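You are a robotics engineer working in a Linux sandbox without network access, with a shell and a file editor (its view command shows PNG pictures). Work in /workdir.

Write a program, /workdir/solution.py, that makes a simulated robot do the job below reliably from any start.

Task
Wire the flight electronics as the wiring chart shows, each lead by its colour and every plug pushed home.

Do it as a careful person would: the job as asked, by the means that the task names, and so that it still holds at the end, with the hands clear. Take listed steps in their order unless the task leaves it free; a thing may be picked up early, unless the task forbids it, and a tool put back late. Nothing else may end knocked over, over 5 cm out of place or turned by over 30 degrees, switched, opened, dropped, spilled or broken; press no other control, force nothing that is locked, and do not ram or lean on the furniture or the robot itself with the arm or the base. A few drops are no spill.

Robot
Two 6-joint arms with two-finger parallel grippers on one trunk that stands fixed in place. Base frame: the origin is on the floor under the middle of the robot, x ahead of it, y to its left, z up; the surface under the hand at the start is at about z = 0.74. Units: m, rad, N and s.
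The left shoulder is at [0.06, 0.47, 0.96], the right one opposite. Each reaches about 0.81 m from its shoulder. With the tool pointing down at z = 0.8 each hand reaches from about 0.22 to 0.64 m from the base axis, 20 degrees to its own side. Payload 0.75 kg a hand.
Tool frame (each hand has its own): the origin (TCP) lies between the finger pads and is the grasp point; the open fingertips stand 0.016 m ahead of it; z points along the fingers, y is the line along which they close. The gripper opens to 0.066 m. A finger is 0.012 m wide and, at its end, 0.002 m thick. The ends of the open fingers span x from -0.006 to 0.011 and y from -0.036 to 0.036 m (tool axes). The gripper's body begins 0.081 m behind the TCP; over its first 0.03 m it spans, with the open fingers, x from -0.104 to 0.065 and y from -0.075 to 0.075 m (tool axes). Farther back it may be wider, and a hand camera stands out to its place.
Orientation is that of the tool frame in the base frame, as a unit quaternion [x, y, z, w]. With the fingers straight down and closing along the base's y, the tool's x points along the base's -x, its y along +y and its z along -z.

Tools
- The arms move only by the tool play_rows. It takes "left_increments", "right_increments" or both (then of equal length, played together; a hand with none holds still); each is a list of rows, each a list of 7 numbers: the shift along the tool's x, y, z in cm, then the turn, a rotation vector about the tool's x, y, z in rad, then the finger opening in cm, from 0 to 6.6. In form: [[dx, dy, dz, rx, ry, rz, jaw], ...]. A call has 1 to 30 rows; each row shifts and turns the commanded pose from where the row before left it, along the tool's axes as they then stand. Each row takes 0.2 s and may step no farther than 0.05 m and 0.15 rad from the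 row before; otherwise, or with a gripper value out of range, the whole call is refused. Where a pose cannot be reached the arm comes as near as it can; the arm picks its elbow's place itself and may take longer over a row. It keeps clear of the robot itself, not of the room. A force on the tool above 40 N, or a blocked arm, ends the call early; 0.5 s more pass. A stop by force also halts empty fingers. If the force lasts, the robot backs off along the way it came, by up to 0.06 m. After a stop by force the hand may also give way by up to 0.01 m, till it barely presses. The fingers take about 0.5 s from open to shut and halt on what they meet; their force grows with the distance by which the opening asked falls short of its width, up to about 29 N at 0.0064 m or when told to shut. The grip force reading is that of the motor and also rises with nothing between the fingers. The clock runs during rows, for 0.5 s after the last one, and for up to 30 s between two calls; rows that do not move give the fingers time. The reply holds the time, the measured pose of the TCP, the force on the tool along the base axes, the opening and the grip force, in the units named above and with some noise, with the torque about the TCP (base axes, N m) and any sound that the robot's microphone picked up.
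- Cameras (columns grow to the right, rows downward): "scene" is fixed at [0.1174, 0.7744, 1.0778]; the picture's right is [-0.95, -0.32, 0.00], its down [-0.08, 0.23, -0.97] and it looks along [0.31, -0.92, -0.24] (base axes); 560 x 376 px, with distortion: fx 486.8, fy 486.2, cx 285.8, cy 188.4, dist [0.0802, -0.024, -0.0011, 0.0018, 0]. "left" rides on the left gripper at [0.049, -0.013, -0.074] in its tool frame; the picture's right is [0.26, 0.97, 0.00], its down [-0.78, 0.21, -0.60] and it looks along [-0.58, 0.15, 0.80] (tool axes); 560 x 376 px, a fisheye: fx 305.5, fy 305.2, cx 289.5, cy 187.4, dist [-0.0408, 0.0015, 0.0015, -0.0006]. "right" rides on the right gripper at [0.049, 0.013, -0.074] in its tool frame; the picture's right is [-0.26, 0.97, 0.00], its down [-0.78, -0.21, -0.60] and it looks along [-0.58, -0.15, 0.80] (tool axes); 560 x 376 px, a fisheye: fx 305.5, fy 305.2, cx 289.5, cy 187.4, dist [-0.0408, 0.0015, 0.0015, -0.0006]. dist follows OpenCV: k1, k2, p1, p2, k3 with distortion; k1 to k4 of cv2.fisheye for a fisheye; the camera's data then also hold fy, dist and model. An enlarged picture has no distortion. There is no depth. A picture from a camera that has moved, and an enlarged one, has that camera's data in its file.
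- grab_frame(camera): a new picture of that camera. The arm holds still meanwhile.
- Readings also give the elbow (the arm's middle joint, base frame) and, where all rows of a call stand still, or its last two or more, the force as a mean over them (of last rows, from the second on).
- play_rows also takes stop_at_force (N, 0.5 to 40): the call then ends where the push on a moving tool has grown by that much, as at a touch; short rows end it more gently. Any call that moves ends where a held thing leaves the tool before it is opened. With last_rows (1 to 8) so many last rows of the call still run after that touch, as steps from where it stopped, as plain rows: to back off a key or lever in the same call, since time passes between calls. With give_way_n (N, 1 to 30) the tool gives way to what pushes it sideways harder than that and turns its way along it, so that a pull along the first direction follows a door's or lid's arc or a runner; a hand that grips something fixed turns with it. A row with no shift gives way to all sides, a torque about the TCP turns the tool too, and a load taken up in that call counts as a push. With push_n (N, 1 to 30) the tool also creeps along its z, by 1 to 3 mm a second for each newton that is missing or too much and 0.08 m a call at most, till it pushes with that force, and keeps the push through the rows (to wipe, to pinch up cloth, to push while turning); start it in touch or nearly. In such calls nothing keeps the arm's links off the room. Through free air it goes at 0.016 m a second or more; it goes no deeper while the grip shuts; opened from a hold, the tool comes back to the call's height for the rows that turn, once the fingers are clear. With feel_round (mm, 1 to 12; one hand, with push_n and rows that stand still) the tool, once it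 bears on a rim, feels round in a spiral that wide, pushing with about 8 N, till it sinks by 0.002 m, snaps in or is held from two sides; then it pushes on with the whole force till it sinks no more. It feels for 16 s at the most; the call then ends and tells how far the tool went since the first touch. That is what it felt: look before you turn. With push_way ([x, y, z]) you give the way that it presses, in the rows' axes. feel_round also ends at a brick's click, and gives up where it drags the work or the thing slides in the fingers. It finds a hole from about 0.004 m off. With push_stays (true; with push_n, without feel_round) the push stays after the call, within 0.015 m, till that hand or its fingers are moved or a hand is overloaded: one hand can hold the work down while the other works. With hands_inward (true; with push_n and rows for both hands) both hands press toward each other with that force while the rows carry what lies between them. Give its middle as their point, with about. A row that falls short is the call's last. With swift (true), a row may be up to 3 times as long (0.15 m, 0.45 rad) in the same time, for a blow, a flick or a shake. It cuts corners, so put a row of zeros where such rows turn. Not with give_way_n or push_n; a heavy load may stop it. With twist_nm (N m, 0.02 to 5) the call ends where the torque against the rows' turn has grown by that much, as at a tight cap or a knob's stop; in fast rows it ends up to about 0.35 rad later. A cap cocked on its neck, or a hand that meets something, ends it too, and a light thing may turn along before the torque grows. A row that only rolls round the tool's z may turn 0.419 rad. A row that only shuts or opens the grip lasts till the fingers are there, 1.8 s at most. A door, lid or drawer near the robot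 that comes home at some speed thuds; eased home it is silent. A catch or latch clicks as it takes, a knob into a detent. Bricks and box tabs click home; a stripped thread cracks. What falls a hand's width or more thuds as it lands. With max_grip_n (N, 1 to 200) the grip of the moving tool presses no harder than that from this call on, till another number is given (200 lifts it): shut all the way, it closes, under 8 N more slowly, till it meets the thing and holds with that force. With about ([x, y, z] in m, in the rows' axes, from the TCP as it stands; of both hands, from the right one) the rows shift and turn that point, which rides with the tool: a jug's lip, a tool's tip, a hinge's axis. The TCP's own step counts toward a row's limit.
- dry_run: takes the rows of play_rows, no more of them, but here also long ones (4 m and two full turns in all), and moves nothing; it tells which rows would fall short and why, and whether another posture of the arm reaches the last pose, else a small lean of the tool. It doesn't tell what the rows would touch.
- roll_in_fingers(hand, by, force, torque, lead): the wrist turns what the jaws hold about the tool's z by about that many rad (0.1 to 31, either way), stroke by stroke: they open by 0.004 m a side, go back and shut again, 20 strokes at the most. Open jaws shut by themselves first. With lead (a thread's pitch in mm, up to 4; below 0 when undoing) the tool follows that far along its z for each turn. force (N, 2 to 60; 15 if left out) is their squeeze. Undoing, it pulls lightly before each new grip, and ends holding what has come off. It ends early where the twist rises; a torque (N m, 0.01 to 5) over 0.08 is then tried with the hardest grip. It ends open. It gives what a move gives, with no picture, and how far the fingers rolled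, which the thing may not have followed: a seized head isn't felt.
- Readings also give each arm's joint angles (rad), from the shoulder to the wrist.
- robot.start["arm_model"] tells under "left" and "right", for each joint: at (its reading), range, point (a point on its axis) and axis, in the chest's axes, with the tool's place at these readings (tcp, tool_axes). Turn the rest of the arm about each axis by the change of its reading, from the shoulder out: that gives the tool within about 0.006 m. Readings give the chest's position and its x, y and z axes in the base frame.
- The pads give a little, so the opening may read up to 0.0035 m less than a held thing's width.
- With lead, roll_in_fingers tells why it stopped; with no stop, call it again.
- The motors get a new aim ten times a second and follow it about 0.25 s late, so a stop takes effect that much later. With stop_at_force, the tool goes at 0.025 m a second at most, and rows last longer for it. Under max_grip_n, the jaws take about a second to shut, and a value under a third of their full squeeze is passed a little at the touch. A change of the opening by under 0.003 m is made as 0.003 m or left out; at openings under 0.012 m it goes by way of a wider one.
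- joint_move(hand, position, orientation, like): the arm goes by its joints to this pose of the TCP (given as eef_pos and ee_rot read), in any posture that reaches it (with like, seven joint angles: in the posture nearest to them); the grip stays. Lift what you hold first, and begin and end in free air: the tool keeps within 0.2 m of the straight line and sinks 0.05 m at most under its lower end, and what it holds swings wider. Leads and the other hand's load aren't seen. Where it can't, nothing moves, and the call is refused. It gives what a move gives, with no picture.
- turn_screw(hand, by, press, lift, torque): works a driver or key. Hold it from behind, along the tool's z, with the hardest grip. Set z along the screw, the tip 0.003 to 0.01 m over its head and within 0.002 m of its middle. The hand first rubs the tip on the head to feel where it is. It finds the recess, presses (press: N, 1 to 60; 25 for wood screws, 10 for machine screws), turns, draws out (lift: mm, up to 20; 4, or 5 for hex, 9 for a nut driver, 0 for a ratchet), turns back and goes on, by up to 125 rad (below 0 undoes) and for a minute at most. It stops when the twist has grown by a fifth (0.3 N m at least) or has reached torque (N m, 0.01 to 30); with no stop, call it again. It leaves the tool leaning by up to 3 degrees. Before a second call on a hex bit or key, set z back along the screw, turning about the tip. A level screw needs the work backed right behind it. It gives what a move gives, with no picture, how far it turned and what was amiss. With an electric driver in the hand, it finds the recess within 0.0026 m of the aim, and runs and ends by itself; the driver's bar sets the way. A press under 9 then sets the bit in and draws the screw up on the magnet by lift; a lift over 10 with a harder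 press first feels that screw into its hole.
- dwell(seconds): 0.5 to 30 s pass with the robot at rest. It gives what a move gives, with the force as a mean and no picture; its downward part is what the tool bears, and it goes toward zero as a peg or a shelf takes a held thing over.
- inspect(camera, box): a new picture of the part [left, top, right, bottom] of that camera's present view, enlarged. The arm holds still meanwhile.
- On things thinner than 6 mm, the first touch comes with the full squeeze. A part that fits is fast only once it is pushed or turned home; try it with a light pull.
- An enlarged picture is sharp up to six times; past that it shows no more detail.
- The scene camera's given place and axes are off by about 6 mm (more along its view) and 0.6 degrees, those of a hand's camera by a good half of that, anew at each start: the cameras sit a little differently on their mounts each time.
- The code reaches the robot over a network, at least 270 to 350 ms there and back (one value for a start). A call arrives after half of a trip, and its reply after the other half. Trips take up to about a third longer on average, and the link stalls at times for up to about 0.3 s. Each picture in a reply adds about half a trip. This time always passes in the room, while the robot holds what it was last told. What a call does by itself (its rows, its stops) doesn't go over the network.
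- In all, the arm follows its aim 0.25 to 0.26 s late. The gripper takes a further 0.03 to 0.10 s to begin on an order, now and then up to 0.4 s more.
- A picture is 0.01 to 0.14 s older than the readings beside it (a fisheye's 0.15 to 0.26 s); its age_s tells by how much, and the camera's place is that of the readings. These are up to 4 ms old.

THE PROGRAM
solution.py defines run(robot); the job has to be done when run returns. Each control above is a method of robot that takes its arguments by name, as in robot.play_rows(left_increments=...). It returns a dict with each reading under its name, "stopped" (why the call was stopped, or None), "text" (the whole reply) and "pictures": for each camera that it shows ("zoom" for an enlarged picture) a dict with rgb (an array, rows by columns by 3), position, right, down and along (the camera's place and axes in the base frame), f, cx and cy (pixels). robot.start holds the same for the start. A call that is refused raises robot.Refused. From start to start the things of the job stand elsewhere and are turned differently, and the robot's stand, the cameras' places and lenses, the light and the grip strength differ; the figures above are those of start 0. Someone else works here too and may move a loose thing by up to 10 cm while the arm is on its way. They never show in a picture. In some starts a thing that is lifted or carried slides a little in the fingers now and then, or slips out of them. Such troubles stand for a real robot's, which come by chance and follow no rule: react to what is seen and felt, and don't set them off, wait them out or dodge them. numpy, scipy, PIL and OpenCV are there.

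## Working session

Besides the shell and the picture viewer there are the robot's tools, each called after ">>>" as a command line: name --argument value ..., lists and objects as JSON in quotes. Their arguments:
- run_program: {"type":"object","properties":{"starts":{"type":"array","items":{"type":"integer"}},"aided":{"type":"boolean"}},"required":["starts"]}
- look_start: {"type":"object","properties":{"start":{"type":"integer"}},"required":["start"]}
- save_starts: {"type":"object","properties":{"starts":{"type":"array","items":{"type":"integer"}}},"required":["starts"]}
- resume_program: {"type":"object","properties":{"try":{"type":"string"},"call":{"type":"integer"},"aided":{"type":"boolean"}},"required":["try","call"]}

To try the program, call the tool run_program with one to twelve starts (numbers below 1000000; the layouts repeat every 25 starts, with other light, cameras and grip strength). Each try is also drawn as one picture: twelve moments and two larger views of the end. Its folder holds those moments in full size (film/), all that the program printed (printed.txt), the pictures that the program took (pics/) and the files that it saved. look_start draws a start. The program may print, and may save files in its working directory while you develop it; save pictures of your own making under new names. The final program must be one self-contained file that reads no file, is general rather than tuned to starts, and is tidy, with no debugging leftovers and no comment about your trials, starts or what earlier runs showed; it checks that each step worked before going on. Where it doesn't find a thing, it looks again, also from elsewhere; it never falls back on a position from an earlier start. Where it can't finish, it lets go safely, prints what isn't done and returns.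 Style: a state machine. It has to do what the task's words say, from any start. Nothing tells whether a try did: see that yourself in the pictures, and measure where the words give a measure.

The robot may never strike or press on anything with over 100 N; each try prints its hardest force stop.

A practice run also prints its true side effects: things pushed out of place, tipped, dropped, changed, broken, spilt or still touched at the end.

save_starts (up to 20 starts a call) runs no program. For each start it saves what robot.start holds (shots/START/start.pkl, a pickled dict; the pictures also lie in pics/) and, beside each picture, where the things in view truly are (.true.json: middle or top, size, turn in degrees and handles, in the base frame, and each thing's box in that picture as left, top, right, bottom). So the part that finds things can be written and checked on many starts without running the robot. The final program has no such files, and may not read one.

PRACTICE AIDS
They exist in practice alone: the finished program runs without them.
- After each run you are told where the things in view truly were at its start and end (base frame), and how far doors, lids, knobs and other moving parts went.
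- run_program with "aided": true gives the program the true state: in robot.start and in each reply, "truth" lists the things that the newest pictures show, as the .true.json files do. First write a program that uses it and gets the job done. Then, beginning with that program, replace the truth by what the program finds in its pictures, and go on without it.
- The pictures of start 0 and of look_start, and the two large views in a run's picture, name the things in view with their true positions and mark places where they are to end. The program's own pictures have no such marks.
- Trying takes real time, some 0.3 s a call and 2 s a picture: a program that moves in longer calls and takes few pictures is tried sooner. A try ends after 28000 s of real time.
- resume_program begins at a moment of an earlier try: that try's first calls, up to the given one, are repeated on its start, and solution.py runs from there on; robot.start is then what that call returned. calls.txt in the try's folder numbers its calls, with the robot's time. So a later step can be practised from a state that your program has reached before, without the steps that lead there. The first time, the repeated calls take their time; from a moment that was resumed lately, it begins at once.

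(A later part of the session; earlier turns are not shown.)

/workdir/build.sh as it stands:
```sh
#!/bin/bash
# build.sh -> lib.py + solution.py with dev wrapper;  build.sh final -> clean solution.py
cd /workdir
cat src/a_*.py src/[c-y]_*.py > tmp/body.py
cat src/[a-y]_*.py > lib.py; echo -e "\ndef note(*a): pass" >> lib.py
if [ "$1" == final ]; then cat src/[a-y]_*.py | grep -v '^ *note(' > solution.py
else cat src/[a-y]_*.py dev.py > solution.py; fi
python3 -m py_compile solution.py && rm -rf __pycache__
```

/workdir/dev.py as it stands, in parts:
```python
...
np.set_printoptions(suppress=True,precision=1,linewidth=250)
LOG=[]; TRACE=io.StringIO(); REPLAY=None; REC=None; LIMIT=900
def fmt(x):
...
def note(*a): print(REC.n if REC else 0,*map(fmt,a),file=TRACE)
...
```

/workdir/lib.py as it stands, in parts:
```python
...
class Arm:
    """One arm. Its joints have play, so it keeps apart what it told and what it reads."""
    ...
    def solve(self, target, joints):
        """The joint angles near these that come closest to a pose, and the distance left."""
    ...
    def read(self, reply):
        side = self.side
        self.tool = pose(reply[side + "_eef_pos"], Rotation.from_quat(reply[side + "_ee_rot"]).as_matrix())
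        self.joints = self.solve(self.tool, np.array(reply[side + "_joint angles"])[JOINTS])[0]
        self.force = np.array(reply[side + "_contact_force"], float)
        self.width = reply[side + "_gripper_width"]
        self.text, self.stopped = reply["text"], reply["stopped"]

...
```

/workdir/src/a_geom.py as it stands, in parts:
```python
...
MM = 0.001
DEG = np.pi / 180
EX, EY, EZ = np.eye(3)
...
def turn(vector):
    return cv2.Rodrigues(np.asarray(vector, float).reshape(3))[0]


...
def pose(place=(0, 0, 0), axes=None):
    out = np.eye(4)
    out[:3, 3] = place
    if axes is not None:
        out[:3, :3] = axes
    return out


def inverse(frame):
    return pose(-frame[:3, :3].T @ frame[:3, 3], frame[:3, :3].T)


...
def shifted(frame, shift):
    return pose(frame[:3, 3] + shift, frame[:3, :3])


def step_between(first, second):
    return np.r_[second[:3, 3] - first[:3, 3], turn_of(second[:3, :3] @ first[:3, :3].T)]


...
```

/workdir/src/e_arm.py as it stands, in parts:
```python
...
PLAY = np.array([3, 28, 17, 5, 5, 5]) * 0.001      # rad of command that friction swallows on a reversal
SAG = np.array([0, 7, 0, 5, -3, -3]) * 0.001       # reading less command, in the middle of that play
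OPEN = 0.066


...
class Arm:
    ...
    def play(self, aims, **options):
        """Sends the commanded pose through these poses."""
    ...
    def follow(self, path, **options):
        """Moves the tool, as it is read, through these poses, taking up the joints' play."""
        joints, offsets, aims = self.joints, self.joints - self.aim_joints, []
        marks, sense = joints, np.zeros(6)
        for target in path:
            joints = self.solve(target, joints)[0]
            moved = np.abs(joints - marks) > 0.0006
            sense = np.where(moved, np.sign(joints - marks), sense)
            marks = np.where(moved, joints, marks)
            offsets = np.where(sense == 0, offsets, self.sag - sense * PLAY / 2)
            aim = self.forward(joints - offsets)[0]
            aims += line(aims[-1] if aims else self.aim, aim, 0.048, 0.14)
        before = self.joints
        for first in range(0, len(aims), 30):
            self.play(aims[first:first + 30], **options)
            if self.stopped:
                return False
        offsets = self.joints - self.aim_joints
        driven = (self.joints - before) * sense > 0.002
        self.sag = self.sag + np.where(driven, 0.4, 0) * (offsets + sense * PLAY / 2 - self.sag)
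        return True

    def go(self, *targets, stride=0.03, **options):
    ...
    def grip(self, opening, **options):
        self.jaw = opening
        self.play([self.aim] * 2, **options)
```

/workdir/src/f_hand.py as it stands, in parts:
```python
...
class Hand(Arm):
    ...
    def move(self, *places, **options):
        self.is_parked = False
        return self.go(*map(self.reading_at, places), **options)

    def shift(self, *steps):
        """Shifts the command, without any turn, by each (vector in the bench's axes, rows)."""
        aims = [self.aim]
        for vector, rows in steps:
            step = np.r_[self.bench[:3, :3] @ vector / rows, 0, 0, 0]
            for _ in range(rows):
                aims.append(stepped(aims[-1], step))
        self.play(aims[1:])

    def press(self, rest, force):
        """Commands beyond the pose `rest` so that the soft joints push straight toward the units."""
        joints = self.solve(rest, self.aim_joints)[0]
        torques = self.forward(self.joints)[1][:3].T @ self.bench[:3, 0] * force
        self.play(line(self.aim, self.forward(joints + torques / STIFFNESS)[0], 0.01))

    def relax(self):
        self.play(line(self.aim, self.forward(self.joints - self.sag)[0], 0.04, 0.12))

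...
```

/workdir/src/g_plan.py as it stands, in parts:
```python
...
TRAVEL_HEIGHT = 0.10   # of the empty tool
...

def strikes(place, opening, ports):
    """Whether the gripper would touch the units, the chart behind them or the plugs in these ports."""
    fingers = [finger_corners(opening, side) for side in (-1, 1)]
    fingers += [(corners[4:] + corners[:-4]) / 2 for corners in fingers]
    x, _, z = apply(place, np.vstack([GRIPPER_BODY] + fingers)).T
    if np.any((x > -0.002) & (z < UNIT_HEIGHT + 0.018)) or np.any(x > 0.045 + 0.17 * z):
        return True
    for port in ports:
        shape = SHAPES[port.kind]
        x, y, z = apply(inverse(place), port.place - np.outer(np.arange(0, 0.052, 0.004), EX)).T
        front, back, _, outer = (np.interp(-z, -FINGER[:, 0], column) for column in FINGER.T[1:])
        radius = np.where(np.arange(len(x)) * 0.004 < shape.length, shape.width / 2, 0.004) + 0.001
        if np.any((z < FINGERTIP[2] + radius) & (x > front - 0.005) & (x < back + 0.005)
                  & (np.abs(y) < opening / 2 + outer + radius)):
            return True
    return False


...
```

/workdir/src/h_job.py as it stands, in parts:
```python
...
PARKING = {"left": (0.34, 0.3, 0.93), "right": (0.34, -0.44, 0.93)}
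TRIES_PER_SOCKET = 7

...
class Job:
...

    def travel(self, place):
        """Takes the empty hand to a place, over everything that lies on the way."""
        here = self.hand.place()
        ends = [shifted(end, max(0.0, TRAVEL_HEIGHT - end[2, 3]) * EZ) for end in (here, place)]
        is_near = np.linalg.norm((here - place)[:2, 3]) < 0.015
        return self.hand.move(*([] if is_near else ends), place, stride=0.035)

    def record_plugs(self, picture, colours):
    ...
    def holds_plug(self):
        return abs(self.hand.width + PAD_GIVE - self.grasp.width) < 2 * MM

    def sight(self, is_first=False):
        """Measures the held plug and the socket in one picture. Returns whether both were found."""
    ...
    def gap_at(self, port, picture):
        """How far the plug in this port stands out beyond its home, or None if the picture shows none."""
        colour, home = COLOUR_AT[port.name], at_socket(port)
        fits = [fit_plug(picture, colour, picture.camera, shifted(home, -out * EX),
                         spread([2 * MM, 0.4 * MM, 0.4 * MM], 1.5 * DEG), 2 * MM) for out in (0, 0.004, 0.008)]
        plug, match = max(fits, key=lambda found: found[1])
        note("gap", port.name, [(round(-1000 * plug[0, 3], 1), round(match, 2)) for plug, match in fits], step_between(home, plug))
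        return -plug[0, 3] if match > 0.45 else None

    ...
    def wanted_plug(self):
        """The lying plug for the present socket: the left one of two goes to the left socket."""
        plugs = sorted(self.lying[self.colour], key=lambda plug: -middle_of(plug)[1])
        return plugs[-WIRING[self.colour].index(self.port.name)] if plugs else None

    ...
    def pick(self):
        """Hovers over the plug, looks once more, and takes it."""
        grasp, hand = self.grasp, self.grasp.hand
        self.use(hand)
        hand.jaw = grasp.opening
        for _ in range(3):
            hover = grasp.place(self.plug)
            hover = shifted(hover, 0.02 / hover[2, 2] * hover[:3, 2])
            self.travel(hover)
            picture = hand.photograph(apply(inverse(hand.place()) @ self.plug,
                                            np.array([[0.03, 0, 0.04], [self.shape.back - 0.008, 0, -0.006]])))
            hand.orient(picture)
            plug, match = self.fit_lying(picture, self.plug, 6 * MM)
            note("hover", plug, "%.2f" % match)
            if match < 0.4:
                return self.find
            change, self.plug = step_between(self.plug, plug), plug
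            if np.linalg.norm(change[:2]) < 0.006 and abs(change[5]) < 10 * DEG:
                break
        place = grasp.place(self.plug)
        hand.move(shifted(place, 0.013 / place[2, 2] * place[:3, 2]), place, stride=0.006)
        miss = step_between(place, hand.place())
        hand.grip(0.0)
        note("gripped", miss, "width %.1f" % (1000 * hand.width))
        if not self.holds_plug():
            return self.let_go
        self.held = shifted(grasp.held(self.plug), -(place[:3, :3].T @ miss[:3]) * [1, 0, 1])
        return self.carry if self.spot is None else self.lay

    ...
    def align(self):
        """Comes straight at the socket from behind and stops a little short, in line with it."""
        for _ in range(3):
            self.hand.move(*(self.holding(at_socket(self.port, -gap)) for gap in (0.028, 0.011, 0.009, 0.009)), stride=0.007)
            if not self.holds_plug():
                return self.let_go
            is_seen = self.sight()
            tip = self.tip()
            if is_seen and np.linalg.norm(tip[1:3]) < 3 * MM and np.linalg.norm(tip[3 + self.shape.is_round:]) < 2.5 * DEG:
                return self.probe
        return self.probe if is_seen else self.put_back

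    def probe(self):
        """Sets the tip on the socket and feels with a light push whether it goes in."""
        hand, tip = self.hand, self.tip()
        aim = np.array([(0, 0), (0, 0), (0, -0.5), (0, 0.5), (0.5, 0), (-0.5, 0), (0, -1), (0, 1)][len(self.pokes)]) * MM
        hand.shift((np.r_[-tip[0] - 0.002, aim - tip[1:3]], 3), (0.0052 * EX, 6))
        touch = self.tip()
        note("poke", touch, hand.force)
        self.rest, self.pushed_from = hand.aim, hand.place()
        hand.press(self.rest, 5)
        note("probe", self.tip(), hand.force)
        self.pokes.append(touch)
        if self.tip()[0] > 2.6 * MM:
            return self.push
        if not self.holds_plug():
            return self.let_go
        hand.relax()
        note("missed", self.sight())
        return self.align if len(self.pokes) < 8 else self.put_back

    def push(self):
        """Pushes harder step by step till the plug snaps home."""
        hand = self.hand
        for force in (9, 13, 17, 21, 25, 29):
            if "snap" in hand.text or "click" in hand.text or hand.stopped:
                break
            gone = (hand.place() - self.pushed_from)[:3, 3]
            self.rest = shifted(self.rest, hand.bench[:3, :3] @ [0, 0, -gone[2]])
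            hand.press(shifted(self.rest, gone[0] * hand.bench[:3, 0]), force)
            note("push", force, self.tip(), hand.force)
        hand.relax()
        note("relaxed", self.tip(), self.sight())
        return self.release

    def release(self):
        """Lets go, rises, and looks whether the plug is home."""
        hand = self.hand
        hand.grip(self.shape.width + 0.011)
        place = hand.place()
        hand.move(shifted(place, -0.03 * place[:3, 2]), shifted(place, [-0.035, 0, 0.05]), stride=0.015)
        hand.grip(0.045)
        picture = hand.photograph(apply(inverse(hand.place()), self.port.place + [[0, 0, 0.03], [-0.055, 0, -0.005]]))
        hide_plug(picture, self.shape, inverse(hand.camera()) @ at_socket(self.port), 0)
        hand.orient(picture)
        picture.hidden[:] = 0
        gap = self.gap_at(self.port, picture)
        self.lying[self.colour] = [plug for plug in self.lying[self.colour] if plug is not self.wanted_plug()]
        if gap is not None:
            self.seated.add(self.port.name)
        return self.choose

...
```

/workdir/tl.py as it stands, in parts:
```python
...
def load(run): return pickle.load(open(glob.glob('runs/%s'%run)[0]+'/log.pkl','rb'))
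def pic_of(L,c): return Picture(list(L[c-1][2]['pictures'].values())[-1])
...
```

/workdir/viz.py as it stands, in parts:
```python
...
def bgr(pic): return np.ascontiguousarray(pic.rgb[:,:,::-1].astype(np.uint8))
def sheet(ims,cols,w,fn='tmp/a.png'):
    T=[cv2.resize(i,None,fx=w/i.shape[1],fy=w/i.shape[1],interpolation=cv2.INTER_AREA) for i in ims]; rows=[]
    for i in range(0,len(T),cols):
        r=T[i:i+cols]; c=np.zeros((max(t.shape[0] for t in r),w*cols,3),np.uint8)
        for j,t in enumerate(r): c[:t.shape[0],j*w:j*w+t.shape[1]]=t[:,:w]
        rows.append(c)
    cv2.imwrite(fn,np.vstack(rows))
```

```bash
cd /workdir && cat runs/017_start1/trace.txt | cut -c1-260; cat tl.py fake.py viz.py showlog.py; ls runs/017_start1
```

```text
4 STATE survey
7 survey right 4.99 1.00 [44.4 7.6 -74.5 -25.7 -33.4 100.8]
10 survey right 2.45 1.00 [44.4 7.6 -74.5 -25.7 -33.4 100.8]
13 survey left 4.93 0.99 [54.1 -13.1 -76.3 -31.1 -24.0 72.5]
16 survey left 1.91 0.95 [54.1 -13.2 -76.5 -31.1 -24.0 72.5]
16 bench [563.6 -14.3 732.3 -0.0 -0.0 -0.9]
16 fix r 55.4 [4.9 -1.4 -1.4 3.6 -1.8 3.9] 4.99 1.00
16 fix r 29.1 [1.3 -1.1 -1.2 2.4 -0.5 5.3] 2.45 1.00
16 fix l 57.0 [-7.0 -0.4 -0.6 2.5 -0.9 -1.5] 4.91 0.99
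16 fix l 29.3 [-0.7 1.6 3.1 2.3 -0.6 -2.5] 1.89 0.95
16 lying {'green': [(-124, 35, 20), (-108, 96, 10)], 'blue': [(-52, 262, 0), (-58, 204, -10)], 'red': [(-76, -192, -20), (-58, -140, -20)], 'yellow': [(-48, 1, 0), (-43, -53, 0)], 'orange': [(-94, -346, 0), (-95, -403, 0)], 'white': [(-156, -162, 0), (-331, 17
16 STATE choose
16 ===== green FLIGHT COMPUTER RANGE
16 STATE find
19 fix l 25.7 [-5.0 1.3 1.6 3.0 -0.8 -1.8] 3.95 0.79
19 found [-107.7 42.9 5.0 -0.0 0.3 21.6] 1.00
19 STATE plan
19 rooms [30.0 30.0 30.0 30.0 30.0 30.0 30.0 30.0 30.0 30.0 30.0 30.0 24.5 30.0 18.0 30.0 13.5 30.0]
19 grasp left pitch 25 station 18 opening 25.2 aside 0.0 spare 19.9 
19 STATE pick
21 fix l 21.1 [-3.8 1.0 1.2 2.3 -0.6 -1.4] 0.20 0.27
21 hover [-102.5 42.2 15.8 -0.2 0.1 20.8] 0.96
23 gripped [-0.5 -3.1 1.5 0.1 0.0 -0.2] width 9.5
23 STATE carry
24 carried width 9.5
25 fix l 21.3 [-4.7 2.4 -2.1 3.6 0.4 -2.3] 0.25 1.00
25 held [-14.2 0.4 21.9 -0.0 -154.9 -0.4] 0.79 tip [-50.4 7.5 -4.8 -0.4 1.7 1.7]
25 STATE align
27 fix l 14.9 [-5.1 2.3 -4.6 3.0 0.3 -2.5] 0.60 0.92
27 held [-14.3 0.4 21.9 -0.0 -154.9 -0.4] 0.81 tip [-9.4 -1.7 -0.6 -0.5 -0.4 0.1]
27 STATE probe
28 poke [1.6 -0.3 -0.9 -0.4 -0.3 0.5] [-16.8 17.0 5.8]
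29 probe [3.4 -0.0 -1.0 -0.4 -0.3 0.1] [-18.6 14.6 2.6]
29 STATE push
30 push 9 [6.3 -0.2 -1.1 -0.5 -0.3 -0.0] [-13.7 4.3 1.3]
31 push 13 [8.5 -0.6 -1.1 -0.7 -0.4 0.0] [-27.2 14.3 3.8]
32   TEXT t=53  heard: snap
32 push 17 [11.8 -0.3 -0.7 -0.6 -0.4 -0.3] [-23.8 9.7 -0.4]
34 fix l 10.4 [-5.2 2.2 -4.8 2.9 0.2 -2.4] 0.38 0.90
34 held [-13.8 0.4 22.0 0.3 -154.1 -0.4] 0.63 tip [12.7 0.4 -0.6 -0.7 0.3 -0.3]
34 relaxed [13.3 0.5 -0.3 -0.9 -0.5 -0.0] True
34 STATE release
38 fix l 14.7 [-6.0 2.3 -5.5 2.3 -0.2 -2.3] 0.97 1.00
38 gap FLIGHT COMPUTER RANGE [(np.float64(-0.6), 0.84), (np.float64(-0.4), 0.85), (np.float64(-0.2), 0.86)] [0.2 0.1 -0.1 0.0 0.7 -0.2]
38 STATE choose
38 ===== green RANGE FINDER DATA
38 STATE find
40 fix l 25.2 [-7.0 -1.4 -2.2 1.5 -0.3 -2.5] 2.54 0.74
40 found [-92.5 99.4 3.1 0.0 0.0 -0.5] 1.00
40 STATE plan
40 rooms [30.0 30.0 30.0 30.0 30.0 30.0 30.0 30.0 30.0 30.0 30.0 30.0 30.0 30.0 30.0 30.0 30.0 30.0]
40 grasp left pitch 15 station 18 opening 25.2 aside 0.0 spare 19.9 
40 STATE pick
42 fix l 17.8 [-6.3 -0.8 -2.1 1.6 -0.3 -2.3] 0.00 0.00
42 hover [-93.3 96.1 7.5 -0.3 -0.3 -1.8] 0.92
44 gripped [-0.2 -4.4 3.1 -0.6 -0.4 -0.0] width 9.7
44 STATE carry
45 carried width 9.7
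46 fix l 19.7 [-4.0 2.4 -2.5 1.1 0.5 -3.1] 0.41 1.00
46 held [-13.8 0.2 18.2 0.6 -164.1 -0.6] 0.78 tip [-46.8 5.6 4.1 -0.2 1.0 0.5]
46 STATE align
48 fix l 13.4 [-3.9 3.0 -3.6 0.7 0.1 -3.2] 0.62 0.89
48 held [-13.9 0.2 18.4 0.6 -164.0 -0.6] 0.79 tip [-9.5 -2.2 -0.1 -0.5 -0.2 -0.5]
48 STATE probe
49 poke [-1.3 -1.6 -1.6 -0.4 0.6 -0.2] [-17.3 8.5 5.5]
50 probe [2.0 -0.8 -1.7 -0.6 0.1 -0.2] [-18.3 7.4 4.6]
52 fix l 8.9 [-3.5 3.1 -3.7 0.6 0.0 -3.1] 0.49 0.93
52 held [-14.1 0.3 17.4 0.1 -167.2 -0.5] 0.82 tip [2.2 -0.1 -0.0 -0.6 -3.1 0.2]
52 missed True
52 STATE align
54 fix l 9.8 [-3.4 3.4 -3.5 0.6 -0.3 -3.1] 0.63 0.91
54 held [-14.1 0.3 17.2 0.3 -167.9 -0.5] 0.81 tip [-8.8 -2.0 0.4 -0.4 -0.8 -0.4]
54 STATE probe
55 poke [0.4 -0.7 -0.1 -0.4 -0.4 -0.2] [-14.7 8.0 6.3]
56 probe [2.3 -0.7 -0.0 -0.4 -0.4 -0.4] [-17.4 5.9 3.9]
58 fix l 7.6 [-3.4 3.2 -3.8 0.5 -0.3 -3.1] 0.49 0.94
58 held [-14.2 0.3 17.0 0.2 -168.6 -0.5] 0.82 tip [2.5 -0.1 0.1 -0.4 -1.2 -0.2]
58 missed True
58 STATE align
60 fix l 8.2 [-3.8 3.4 -3.7 0.5 -0.4 -3.1] 0.64 0.87
60 held [-14.1 0.3 16.8 0.3 -169.4 -0.5] 0.79 tip [-10.1 -0.9 -0.1 -0.1 -0.8 -0.4]
60 STATE probe
61 poke [-1.2 -0.8 -1.2 -0.0 -0.2 -0.2] [-17.6 9.7 5.2]
62 probe [2.0 -0.5 -1.2 -0.2 -0.5 -0.0] [-16.7 5.5 3.1]
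64 fix l 7.2 [-3.5 3.3 -3.7 0.3 -0.4 -3.1] 0.48 0.92
64 held [-14.2 0.3 16.1 0.0 -171.1 -0.5] 0.80 tip [2.3 -0.2 0.0 0.0 -2.3 0.2]
64 missed True
64 STATE align
66 fix l 8.3 [-3.5 3.5 -3.2 0.5 -0.7 -2.9] 0.66 0.91
66 held [-14.1 0.3 15.7 0.2 -172.2 -0.5] 0.78 tip [-9.9 -0.9 -0.1 -0.0 -0.9 -0.4]
66 STATE probe
67 poke [1.1 -0.3 0.3 0.1 -0.5 -0.3] [-15.8 8.8 5.1]
68 probe [1.8 -0.2 0.2 0.2 -0.6 -0.5] [-17.5 6.0 2.0]
70 fix l 6.9 [-3.3 3.4 -3.3 0.3 -0.7 -3.0] 0.50 0.96
70 held [-14.3 0.3 15.8 0.3 -172.5 -0.5] 0.78 tip [2.2 -0.2 0.2 0.1 -1.0 -0.4]
70 missed True
70 STATE align
72 fix l 7.6 [-4.1 3.0 -3.2 0.4 -0.7 -3.0] 0.68 0.91
72 held [-14.2 0.3 15.4 0.3 -173.2 -0.5] 0.79 tip [-10.9 -0.4 -1.1 0.1 -0.6 0.0]
72 STATE probe
73 poke [0.6 -0.8 -0.2 0.2 -0.2 0.1] [-15.9 7.5 5.3]
74 probe [4.0 -0.8 -0.2 0.1 -0.3 -0.3] [-15.4 6.3 1.9]
74 STATE push
75 push 9 [5.9 -0.8 -0.2 0.1 -0.3 -0.1] [-23.1 7.4 1.6]
75 Traceback (most recent call last):
  File "solution.py", line 1484, in run
    try: final_run(REC)
         ~~~~~~~~~^^^^^
  File "solution.py", line 1443, in run
    Job(robot).run()
    ~~~~~~~~~~~~~~^^
  File "solution.py", line 1095, in run
    state = state()
  File "solution.py", line 1404, in push
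    hand.press(shifted(self.rest, gone[0] * hand.bench[:3, 0]), force)
    ~~~~~~~~~~^^^^^^^^^^^^^^^^^^^^^^^^^^^^^^^^^^^^^^^^^^^^^^^^^^^^^^^^
  File "solution.py", line 858, in press
    self.play(line(self.aim, self.forward(joints + torques / STIFFNESS)[0], 0.01))
    ~~~~~~~~~^^^^^^^^^^^^^^^^^^^^^^^^^^^^^^^^^^^^^^^^^^^^^^^^^^^^^^^^^^^^^^^^^^^^^
  File "solution.py", line 726, in play
    self.read(self.robot.play_rows(**{self.side + "_increments": rows}, **options))
              ~~~~~~~~~~~~~~~~~~~~^^^^^^^^^^^^^^^^^^^^^^^^^^^^^^^^^^^^^^^^^^^^^^^^
  File "solution.py", line 1464, in f
    if s.n>=LIMIT: raise RuntimeError('call limit')
                   ^^^^^^^^^^^^^^^^^^^^^^^^^^^^^^^^
RuntimeError: call limit

import pickle,glob,sys,time
from lib import *
from viz import *
np.set_printoptions(suppress=True,precision=2,linewidth=170)
def show(T): return np.r_[T[:3,3]*1000,turn_of(T[:3,:3])/DEG].round(2)
def load(run): return pickle.load(open(glob.glob('runs/%s'%run)[0]+'/log.pkl','rb'))
def pic_of(L,c): return Picture(list(L[c-1][2]['pictures'].values())[-1])
def tool_of(L,c):
    side=L[c-1][1]['camera']; o=L[c-1][3]
    return pose(o[side+'_eef_pos'],Rotation.from_quat(o[side+'_ee_rot']).as_matrix())
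# offline replay of a logged run through the current solution.py:  fake.py RUN [n]
import sys,pickle,glob,os
src=open('/workdir/solution.py').read(); run=sys.argv[1]
s,L=pickle.load(open(glob.glob('/workdir/runs/%s/log.pkl'%run)[0],'rb'))
G={'__name__':'sol'}; exec(compile(src,'solution.py','exec'),G)
G['REPLAY']=(run,int(sys.argv[2]) if len(sys.argv)>2 else len(L))
class R:
    Refused=Exception; start=s
G['Rec'].save=lambda s: open('/workdir/tmp/trace.txt','w').write(G['TRACE'].getvalue())
G['run'](R())
from lib import *
def draw_plug(im,pic,colour,camera,plug,col=(255,0,255),edges=True):
    sh=shape_of(colour); V=inverse(camera)@plug
    a,b,s,n=silhouette(pic,sh,V); m=pic.project(apply(V,on_model(sh,a,b,s)))
    gain=pic.focal[0]*MM/np.linalg.norm(V[:3,3])
    e,f=colour_edges(pic,colour,m,n,0.6*gain)
    for p in m: cv2.circle(im,tuple(np.round(p*8).astype(int).tolist()),8,col,-1,cv2.LINE_AA,3)
    if edges:
        for p in e[f]: cv2.circle(im,tuple(np.round(p*8).astype(int).tolist()),10,(0,255,255),-1,cv2.LINE_AA,3)
    for q in ([0,0,0],[sh.nose,0,0]):
        cv2.drawMarker(im,tuple(np.round(pic.project(apply(V,np.array([q])))[0]).astype(int).tolist()),(0,0,255),cv2.MARKER_CROSS,10)
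def draw_ports(im,pic,camera):
    for p in PORTS.values():
        loc=apply(inverse(camera),p.points)
        if loc[:,2].min()<0.01: continue
        for q in pic.project(loc):
            if 0<=q[0]<im.shape[1] and 0<=q[1]<im.shape[0]: im[int(q[1]+.5)%im.shape[0],int(q[0]+.5)%im.shape[1]]=(0,255,0)
def bgr(pic): return np.ascontiguousarray(pic.rgb[:,:,::-1].astype(np.uint8))
def sheet(ims,cols,w,fn='tmp/a.png'):
    T=[cv2.resize(i,None,fx=w/i.shape[1],fy=w/i.shape[1],interpolation=cv2.INTER_AREA) for i in ims]; rows=[]
    for i in range(0,len(T),cols):
        r=T[i:i+cols]; c=np.zeros((max(t.shape[0] for t in r),w*cols,3),np.uint8)
        for j,t in enumerate(r): c[:t.shape[0],j*w:j*w+t.shape[1]]=t[:,:w]
        rows.append(c)
    cv2.imwrite(fn,np.vstack(rows))
import sys,pickle,cv2,numpy as np,glob
# showlog.py run cols size call...
run=glob.glob('runs/%s*'%sys.argv[1])[0]; cols,size=int(sys.argv[2]),int(sys.argv[3])
s,L=pickle.load(open(run+'/log.pkl','rb')); T=[]
for c in map(int,sys.argv[4:]):
    o=L[c-1][2]
    if not o.get('pictures'): print('no picture at',c); continue
    p=list(o['pictures'].values())[-1]; im=np.ascontiguousarray(p['rgb'][::-1,::-1,::-1]); f=size/im.shape[1]
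    im=cv2.resize(im,None,fx=f,fy=f,interpolation=cv2.INTER_AREA if f<1 else cv2.INTER_CUBIC); cv2.putText(im,str(c),(3,16),0,0.6,(0,255,255),2); T.append(im)
rows=[]
for i in range(0,len(T),cols):
    r=T[i:i+cols]; c=np.zeros((max(t.shape[0] for t in r),size*cols,3),np.uint8)
    for j,t in enumerate(r): c[:t.shape[0],j*size:j*size+t.shape[1]]=t[:,:size]
    rows.append(c)
cv2.imwrite('tmp/a.png',np.vstack(rows))
calls.txt
film
film.png
log.pkl
pics
printed.txt
solution.py
trace.txt
```

View /workdir/start0/pics/000_scene.png

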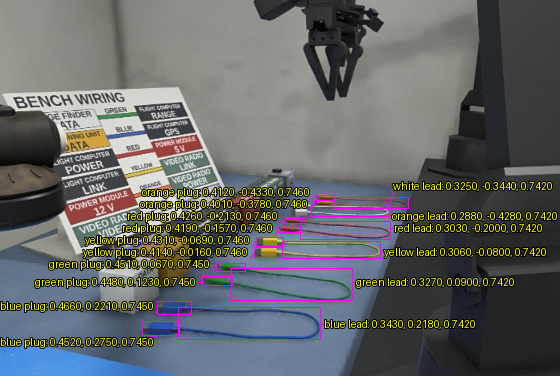

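```bash
cd /workdir && python3 showlog.py 017 4 330 21 25 27 34 38 42 52 70
```

```text
(no output)
```

View /workdir/tmp/a.png

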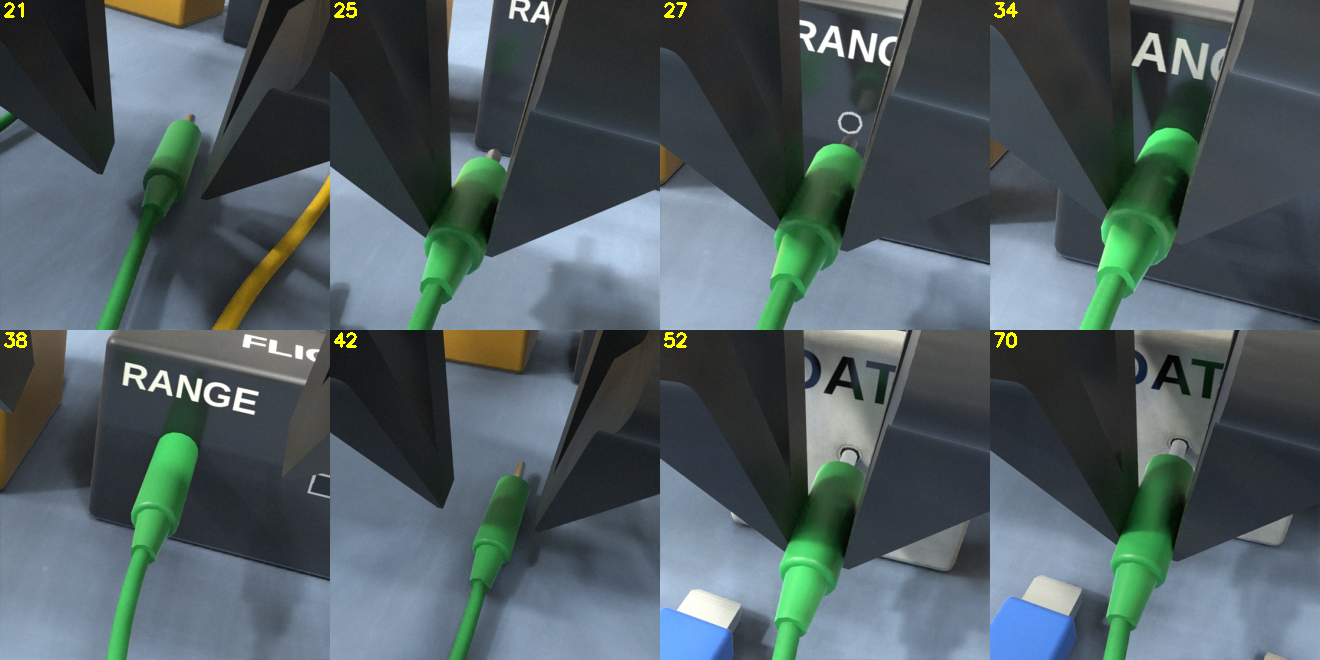

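```bash
cd /workdir && cat > tmp/z.py <<'E'
import sys; sys.path.insert(0,'/workdir')
from tl import *
s,L=load('017*'); ims=[]
for c in (48,52,58,64,70,72):
    im=bgr(pic_of(L,c))[::-1,::-1]; ims.append(np.ascontiguousarray(im[120:280,250:390]))
ims=[cv2.resize(i,None,fx=3,fy=3,interpolation=cv2.INTER_CUBIC) for i in ims]
sheet(ims,3,400)
E
python3 tmp/z.py
```

```text
(no output)
```

View /workdir/tmp/a.png

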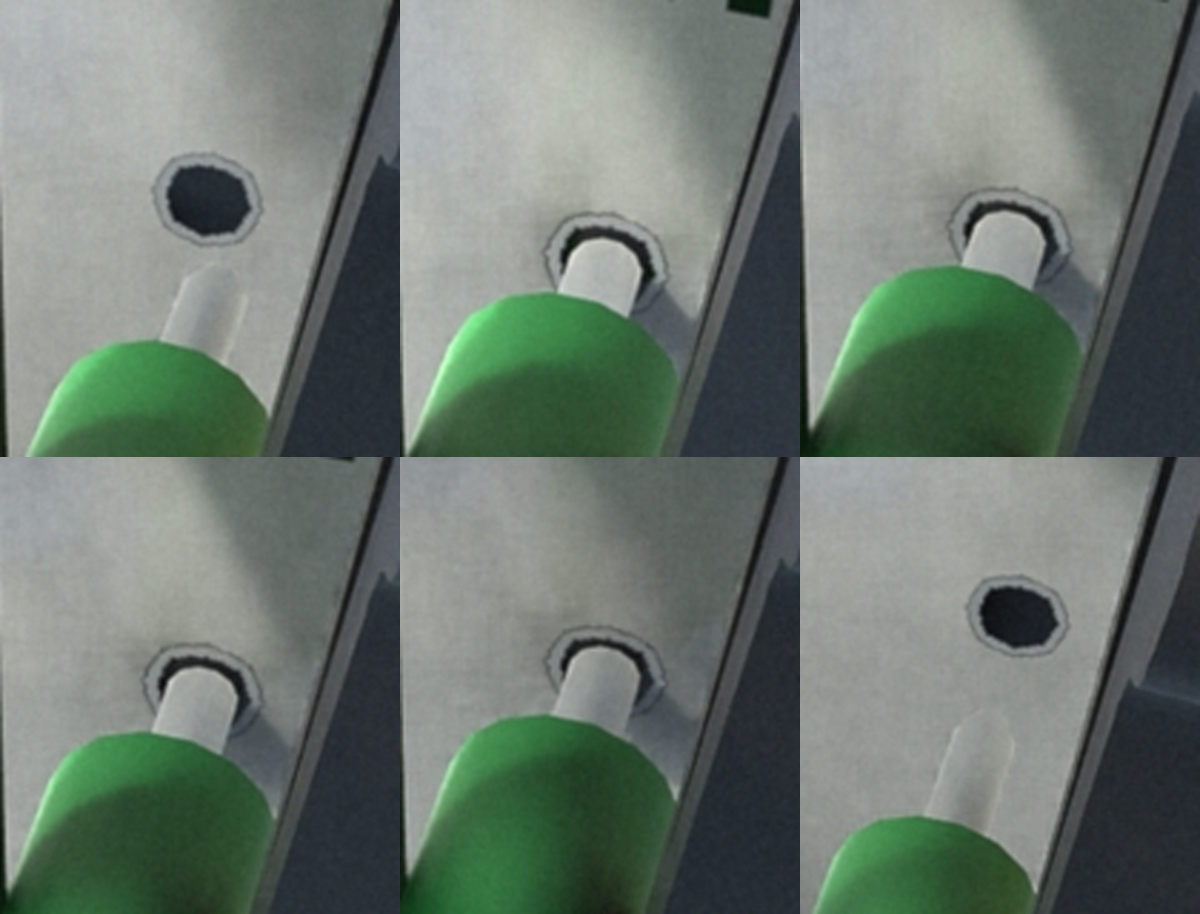

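```bash
cd /workdir && cat > jl.py <<'E'
# joint log: jl.py RUN side [from to]
from tl import *
s,L=load(sys.argv[1]+'*'); side=sys.argv[2]
a,b=(int(sys.argv[3]),int(sys.argv[4])) if len(sys.argv)>3 else (0,9999)
class R: start=s
arm=Arm(R,side); first=True; t0=0
for i,(n,k,o,last) in enumerate(L):
    if n=='dwell' and first: arm.read(o)
    if n=='play_rows' and side+'_increments' in k:
        first=False
        rows=np.array(k[side+'_increments']); q0=arm.joints; prev=arm.aim_joints
        for r in rows:
            prev=arm.solve(arm.aim,prev)[0]
            arm.aim=arm.aim@pose(r[:3]/100,turn(r[3:6]))
        arm.read(o); arm.aim_joints=arm.solve(arm.aim,arm.joints)[0]
        if a<=i+1<=b: print(i+1,'rows%2d'%len(rows),'t%.1f'%o['clock'],'dq',np.round(1000*(arm.joints-q0)).astype(int),'last',np.round(1000*(arm.aim_joints-prev)).astype(int),'off',np.round(1000*(arm.joints-arm.aim_joints)).astype(int),'xyz',np.round(1000*(arm.tool-arm.aim)[:3,3],1))
        if o['stopped']: arm.aim=arm.tool
    elif n in('inspect','grab_frame') and k['camera']==side and a<=i+1<=b:
        p=pic_of(L,i+1)
        if not hasattr(arm,'mount'): arm.mount=inverse(arm.tool)@p.read
        T=p.read@inverse(arm.mount); q=arm.solve(T,arm.joints)[0]
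        print(i+1,'pic   off',np.round(1000*(q-arm.aim_joints)).astype(int),'xyz',np.round(1000*(T-arm.aim)[:3,3],1))
E
./build.sh; python3 jl.py 017 left 0 56
```

```text
4 pic   off [ 0  2 -3  1  4  2] xyz [-0.1  0.1  0.2]
11 rows 5 t16.6 dq [ -30  441 -272  -82 -219  -21] last [ -5 106 -95 -15 -23  -3] off [ 3 -1 -3  2 17  3] xyz [-3.3  0.9  1.6]
12 pic   off [ 3  1 -9  3 19  3] xyz [-2.8  0.6  2. ]
13 pic   off [ 3  1 -9  3 19  2] xyz [-2.7  0.6  2.2]
14 rows 5 t21.5 dq [-268 -569  934   16 -398 -242] last [-69 -87 128   4 -48 -69] off [  3  18 -11   4   5   6] xyz [ 0.1 -2.7 -4.1]
15 pic   off [ 3 16 -6  6  3  6] xyz [-0.8 -2.1 -4.7]
16 pic   off [ 3 16 -6  6  3  6] xyz [-0.9 -2.1 -4.7]
18 rows 8 t30.1 dq [ 229  663 -873  -30  270  169] last [0 0 0 0 0 0] off [-2 -7  8  8  1 -6] xyz [-1.5  1.   1.6]
19 pic   off [-1 -8 11  6  1 -4] xyz [-1.9  1.3  1.4]
20 rows 9 t34.0 dq [  51  192  -25 -422 -150  622] last [  0  54   2 -10 -49  29] off [ -3  -5 -12   7   5  -4] xyz [ 1.8 -2.3  5.7]
21 pic   off [ -2  -2 -15   7   9  -3] xyz [ 1.4 -2.3  5.2]
22 rows 5 t36.5 dq [-20  29 -37  10 -19 -40] last [-3 10 -5 -1 -6  0] off [  5   2 -17  10  20  -7] xyz [-3.  -2.6  2.9]
23 rows 2 t38.0 dq [  0  -2   6  -5 -15   7] last [0 0 0 0 0 0] off [  6   0 -11   5   5   0] xyz [-1.9 -4.3  3. ]
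24 rows10 t40.8 dq [-120 -174  282    5 -287 -383] last [  0  23   1 -10 -22  15] off [ 2 -9 -5  7 11  1] xyz [-0.5 -1.7  6.3]
25 pic   off [ 3 -8 -3  5 12  6] xyz [-1.1 -1.3  5.2]
26 rows 9 t44.1 dq [ -42  105 -216   28   58 -122] last [0 0 0 0 0 0] off [ 2 -3  0 13  5 -9] xyz [-2.7 -1.6  1. ]
27 pic   off [ 3 -4  1 11  5 -5] xyz [-2.8 -1.4  1.1]
28 rows 9 t47.3 dq [-15  35 -72  14  32 -28] last [-1  3 -6  1  2 -3] off [ 6 -1 -3 10 13  3] xyz [-4.3 -2.   0.3]
29 rows 3 t48.8 dq [ -4   2  -3   3  -3 -11] last [-11   0  -2  -3  -1   0] off [34  3 -2 23 13 -8] xyz [-18.  -16.2  -3.2]
30 rows 2 t50.1 dq [ -4   9 -17   5   4 -11] last [-14   2  -8  -2   1  -3] off [ 58   7  -4  32  14 -13] xyz [-28.9 -28.5  -6.1]
31 rows 2 t51.3 dq [ -2   7 -13   1   2  -2] last [-15   4 -12  -1   3  -5] off [85  6  6 36 12 -6] xyz [-41.4 -41.7  -9.2]
32 rows 2 t52.6 dq [ -5   8 -18   5   6 -17] last [-14   3 -10  -2   2  -4] off [108  10   5  45  14 -16] xyz [-51.7 -54.7 -12. ]
33 rows 2 t53.9 dq [-3 -1  2  0 -5  5] last [53  5 -5 20  7 -7] off [-2 10 -5  9  3 -2] xyz [-0.9  0.9 -5.4]
34 pic   off [-1 10 -5  8  5 -1] xyz [-1.2  1.  -5.1]
35 rows 2 t55.9 dq [ 0  1 -2  0  2  2] last [0 0 0 0 0 0] off [-1 11 -7  9  5 -1] xyz [-0.9  0.7 -5.3]
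36 rows 5 t57.8 dq [  45 -187  209  -21    2   59] last [ 10 -32  35  -3   6  12] off [-1 27 -5  6 -2 -3] xyz [ -1.5   1.1 -15.1]
37 rows 2 t59.2 dq [ 0  1 -3  5  5 -2] last [0 0 0 0 0 0] off [-1 27 -8 11  3 -5] xyz [ -2.   1. -15.]
38 pic   off [ 0 27 -6  9  2 -2] xyz [ -2.2   0.9 -15. ]
39 rows 7 t62.3 dq [  17 -192  188  370  235 -159] last [0 0 0 0 0 0] off [-3 23 -6  2 -2  6] xyz [  0.8   0.7 -10.2]
40 pic   off [-3 22 -4  2 -3  6] xyz [  0.6   0.9 -10.2]
41 rows 5 t65.7 dq [ -33  123  110 -210 -343  106] last [  0  60   8 -16 -65  25] off [  5  -1 -19   6  17   3] xyz [ 0.2 -4.6  5.2]
42 pic   off [  5  -2 -15   4  12   5] xyz [ 0.1 -4.2  4.7]
43 rows 4 t68.0 dq [ -1  37 -18   2 -42 -19] last [-2 11 -6 -1 -6  0] off [ 8 -6  0  9  6  3] xyz [-3.9 -3.6  2.8]
44 rows 2 t69.6 dq [-4  3 -6 -1  5 -5] last [0 0 0 0 0 0] off [ 3 -3 -6  8 11 -1] xyz [-1.5 -2.   2.7]
45 rows15 t73.4 dq [-266 -239  358   27 -151 -230] last [  0  27   4 -10 -29  13] off [  4 -11  -2  14   5  -9] xyz [-0.6 -3.8  5.3]
46 pic   off [  5 -11   1  11   3  -3] xyz [-1.1 -3.6  4.9]
47 rows 8 t76.6 dq [ -25   93 -161   17   45  -58] last [0 0 0 0 0 0] off [ 6 -7  9 13  1 -4] xyz [-4.4 -2.8  0.6]
48 pic   off [ 5 -6  9 13  1 -4] xyz [-4.4 -2.3  0.2]
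49 rows 9 t79.8 dq [-12  28 -53  18  35 -25] last [-1  2 -4  1  2 -2] off [11 -6 11 18 13  2] xyz [-8.7 -4.1 -0.9]
50 rows 2 t81.3 dq [ -5   3  -3  -1 -10  -3] last [-9 -1 -3 -3 -3  0] off [25  0 13 23  9 -1] xyz [-13.6 -11.1  -5. ]
51 rows 1 t82.3 dq [0 0 0 0 0 0] last [23 -9 14 14  5  1] off [ 3  9  0  9  4 -2] xyz [-3.2 -1.  -5. ]
52 pic   off [ 2  9  0 10  5  0] xyz [-3.3 -0.7 -5.1]
53 rows10 t85.8 dq [  3  -5  -7  47  56 -38] last [0 0 0 0 0 0] off [ 4 -4  6 14 -2 -4] xyz [-3.3 -3.2 -0. ]
54 pic   off [ 5 -4  6 13  0 -2] xyz [-3.7 -2.9 -0.1]
55 rows 9 t89.0 dq [-12  26 -50  11  30 -19] last [-1  2 -5  1  2 -2] off [ 8 -7 10 17  5  2] xyz [-6.4 -3.8 -0. ]
56 rows 2 t90.3 dq [-2  4 -9  2  4 -8] last [-9 -1 -3 -3 -3  0] off [24  1  7 25 15 -6] xyz [-12.6 -11.6  -3.5]
```

```bash
cd /workdir && python3 - <<'E'
import re
def sub(fn,a,b):
    s=open(fn).read(); assert s.count(a)==1,(fn,a,s.count(a)); open(fn,'w').write(s.replace(a,b))
sub('src/e_arm.py','''        before = self.joints
        for first in range(0, len(aims), 30):
            self.play(aims[first:first + 30], **options)
            if self.stopped:
                return False
        offsets = self.joints - self.aim_joints
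        driven = (self.joints - before) * sense > 0.002
        self.sag = self.sag + np.where(driven, 0.4, 0) * (offsets + sense * PLAY / 2 - self.sag)
        return True
''','''        before, aims = self.joints, aims + aims[-1:] * SETTLING_ROWS
        for first in range(0, len(aims), 30):
            self.play(aims[first:first + 30], **options)
            if self.stopped:
                return False
        offsets = self.joints - self.aim_joints
        shown = np.where((self.joints - before) * sense > 0.002, offsets + sense * PLAY / 2,
                         np.clip(self.sag, offsets - PLAY / 2, offsets + PLAY / 2))
        self.sag = self.sag + 0.6 * (shown - self.sag)
        return True
''')
sub('src/e_arm.py','OPEN = 0.066\n','SETTLING_ROWS = 3\nOPEN = 0.066\n')
sub('src/f_hand.py','''        self.play(aims[1:])
''','''        self.play(aims[1:] + aims[-1:] * SETTLING_ROWS)
''')
sub('src/h_job.py','''            hover = grasp.place(self.plug)
            hover = shifted(hover, 0.02 / hover[2, 2] * hover[:3, 2])
            self.travel(hover)
''','''            self.travel(*(raised(grasp.place(self.plug), height) for height in (0.045, 0.035, 0.025)))
''')
sub('src/h_job.py','''            if np.linalg.norm(change[:2]) < 0.006 and abs(change[5]) < 10 * DEG:
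                break
        place = grasp.place(self.plug)
        hand.move(shifted(place, 0.013 / place[2, 2] * place[:3, 2]), place, stride=0.006)
        miss = step_between(place, hand.place())
        hand.grip(0.0)
''','''            if np.linalg.norm(change[:2]) < 0.008 and abs(step_between(grasp.place(plug), hand.place())[5]) < 4 * DEG:
                break
        place = grasp.place(self.plug)
        above = raised(place, 0.014)
        hand.shift(((above - hand.place())[:3, 3], 2), ((place - above)[:3, 3], 3))
        miss = step_between(place, hand.place())
        note("descended", miss)
        if miss[2] > 0.8 * MM:
            hand.shift((-miss[:3], 1))
        hand.grip(0.0)
        miss = step_between(place, hand.place())
''')
sub('src/h_job.py','''    def travel(self, place):
        """Takes the empty hand to a place, over everything that lies on the way."""
        here = self.hand.place()
        ends = [shifted(end, max(0.0, TRAVEL_HEIGHT - end[2, 3]) * EZ) for end in (here, place)]
        is_near = np.linalg.norm((here - place)[:2, 3]) < 0.015
        return self.hand.move(*([] if is_near else ends), place, stride=0.035)
''','''    def travel(self, *places):
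        """Takes the empty hand through these places, over everything that lies on the way there."""
        here = self.hand.place()
        ends = [shifted(end, max(0.0, TRAVEL_HEIGHT - end[2, 3]) * EZ) for end in (here, places[0])]
        is_near = np.linalg.norm((here - places[0])[:2, 3]) < 0.025
        return self.hand.move(*([] if is_near else ends), *places, stride=0.035)
''')
sub('src/g_plan.py','''def strikes(''','''def raised(place, height):
    """The tool drawn back along its fingers till it stands that much higher."""
    return shifted(place, height / place[2, 2] * place[:3, 2])


def strikes(''')
sub('src/h_job.py','''(0.028, 0.011, 0.009, 0.009)''','''(0.028, 0.011, 0.009)''')
sub('src/h_job.py','''        hand.shift((np.r_[-tip[0] - 0.002, aim - tip[1:3]], 3), (0.0052 * EX, 6))
        touch = self.tip()
        note("poke", touch, hand.force)
        self.rest, self.pushed_from = hand.aim, hand.place()
        hand.press(self.rest, 5)
        note("probe", self.tip(), hand.force)
        self.pokes.append(touch)
        if self.tip()[0] > 2.6 * MM:
            return self.push
        if not self.holds_plug():
            return self.let_go
        hand.relax()
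        note("missed", self.sight())
        return self.align if len(self.pokes) < 8 else self.put_back
''','''        hand.shift((np.r_[-tip[0] - 0.004, aim - tip[1:3]], 3))
        tip = self.tip()
        note("near", tip)
        hand.shift((np.r_[0.001, 0.7 * (aim - tip[1:3])], 1), ((0.0015 - tip[0]) * EX, 7))
        touch = self.tip()
        note("poke", touch, hand.force)
        self.rest, self.pushed_from = hand.aim, hand.place()
        self.pokes.append(touch)
        for force in (4, 8):
            hand.press(self.rest, force)
            note("probe", force, self.tip(), hand.force)
            if not self.holds_plug():
                return self.let_go
            self.sight()
            tip = self.tip()
            if tip[0] > 3.2 * MM and np.linalg.norm(tip[1:3]) < 1.5 * MM:
                return self.push
            if tip[0] < 0.8 * MM or np.linalg.norm(tip[1:3]) > 1.0 * MM:
                break
        hand.relax()
        note("missed")
        return self.align if len(self.pokes) < 8 else self.put_back
''')
sub('src/h_job.py','''        note("relaxed", self.tip(), self.sight())
''','''        self.sight()
''')
sub('src/h_job.py','''[(round(-1000 * plug[0, 3], 1), round(match, 2)) for plug, match in fits]''','''np.array([(-1000 * plug[0, 3], 10 * match) for plug, match in fits]).ravel()''')
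sub('src/h_job.py','''        self.lying[self.colour] = [plug for plug in self.lying[self.colour] if plug is not self.wanted_plug()]
        if gap is not None:''','''        self.lying[self.colour] = [plug for plug in self.lying[self.colour] if plug is not self.wanted_plug()]
        if gap is not None or self.tip()[0] > 0:''')
sub('src/h_job.py','''        if gap is not None or self.tip()[0] > 0:''','''        if gap is not None:''')
sub('src/h_job.py','TRIES_PER_SOCKET = 7','TRIES_PER_SOCKET = 3')
E
sed -i 's/LIMIT=900/LIMIT=600/' dev.py; ./build.sh
```

```text
(no output)
```

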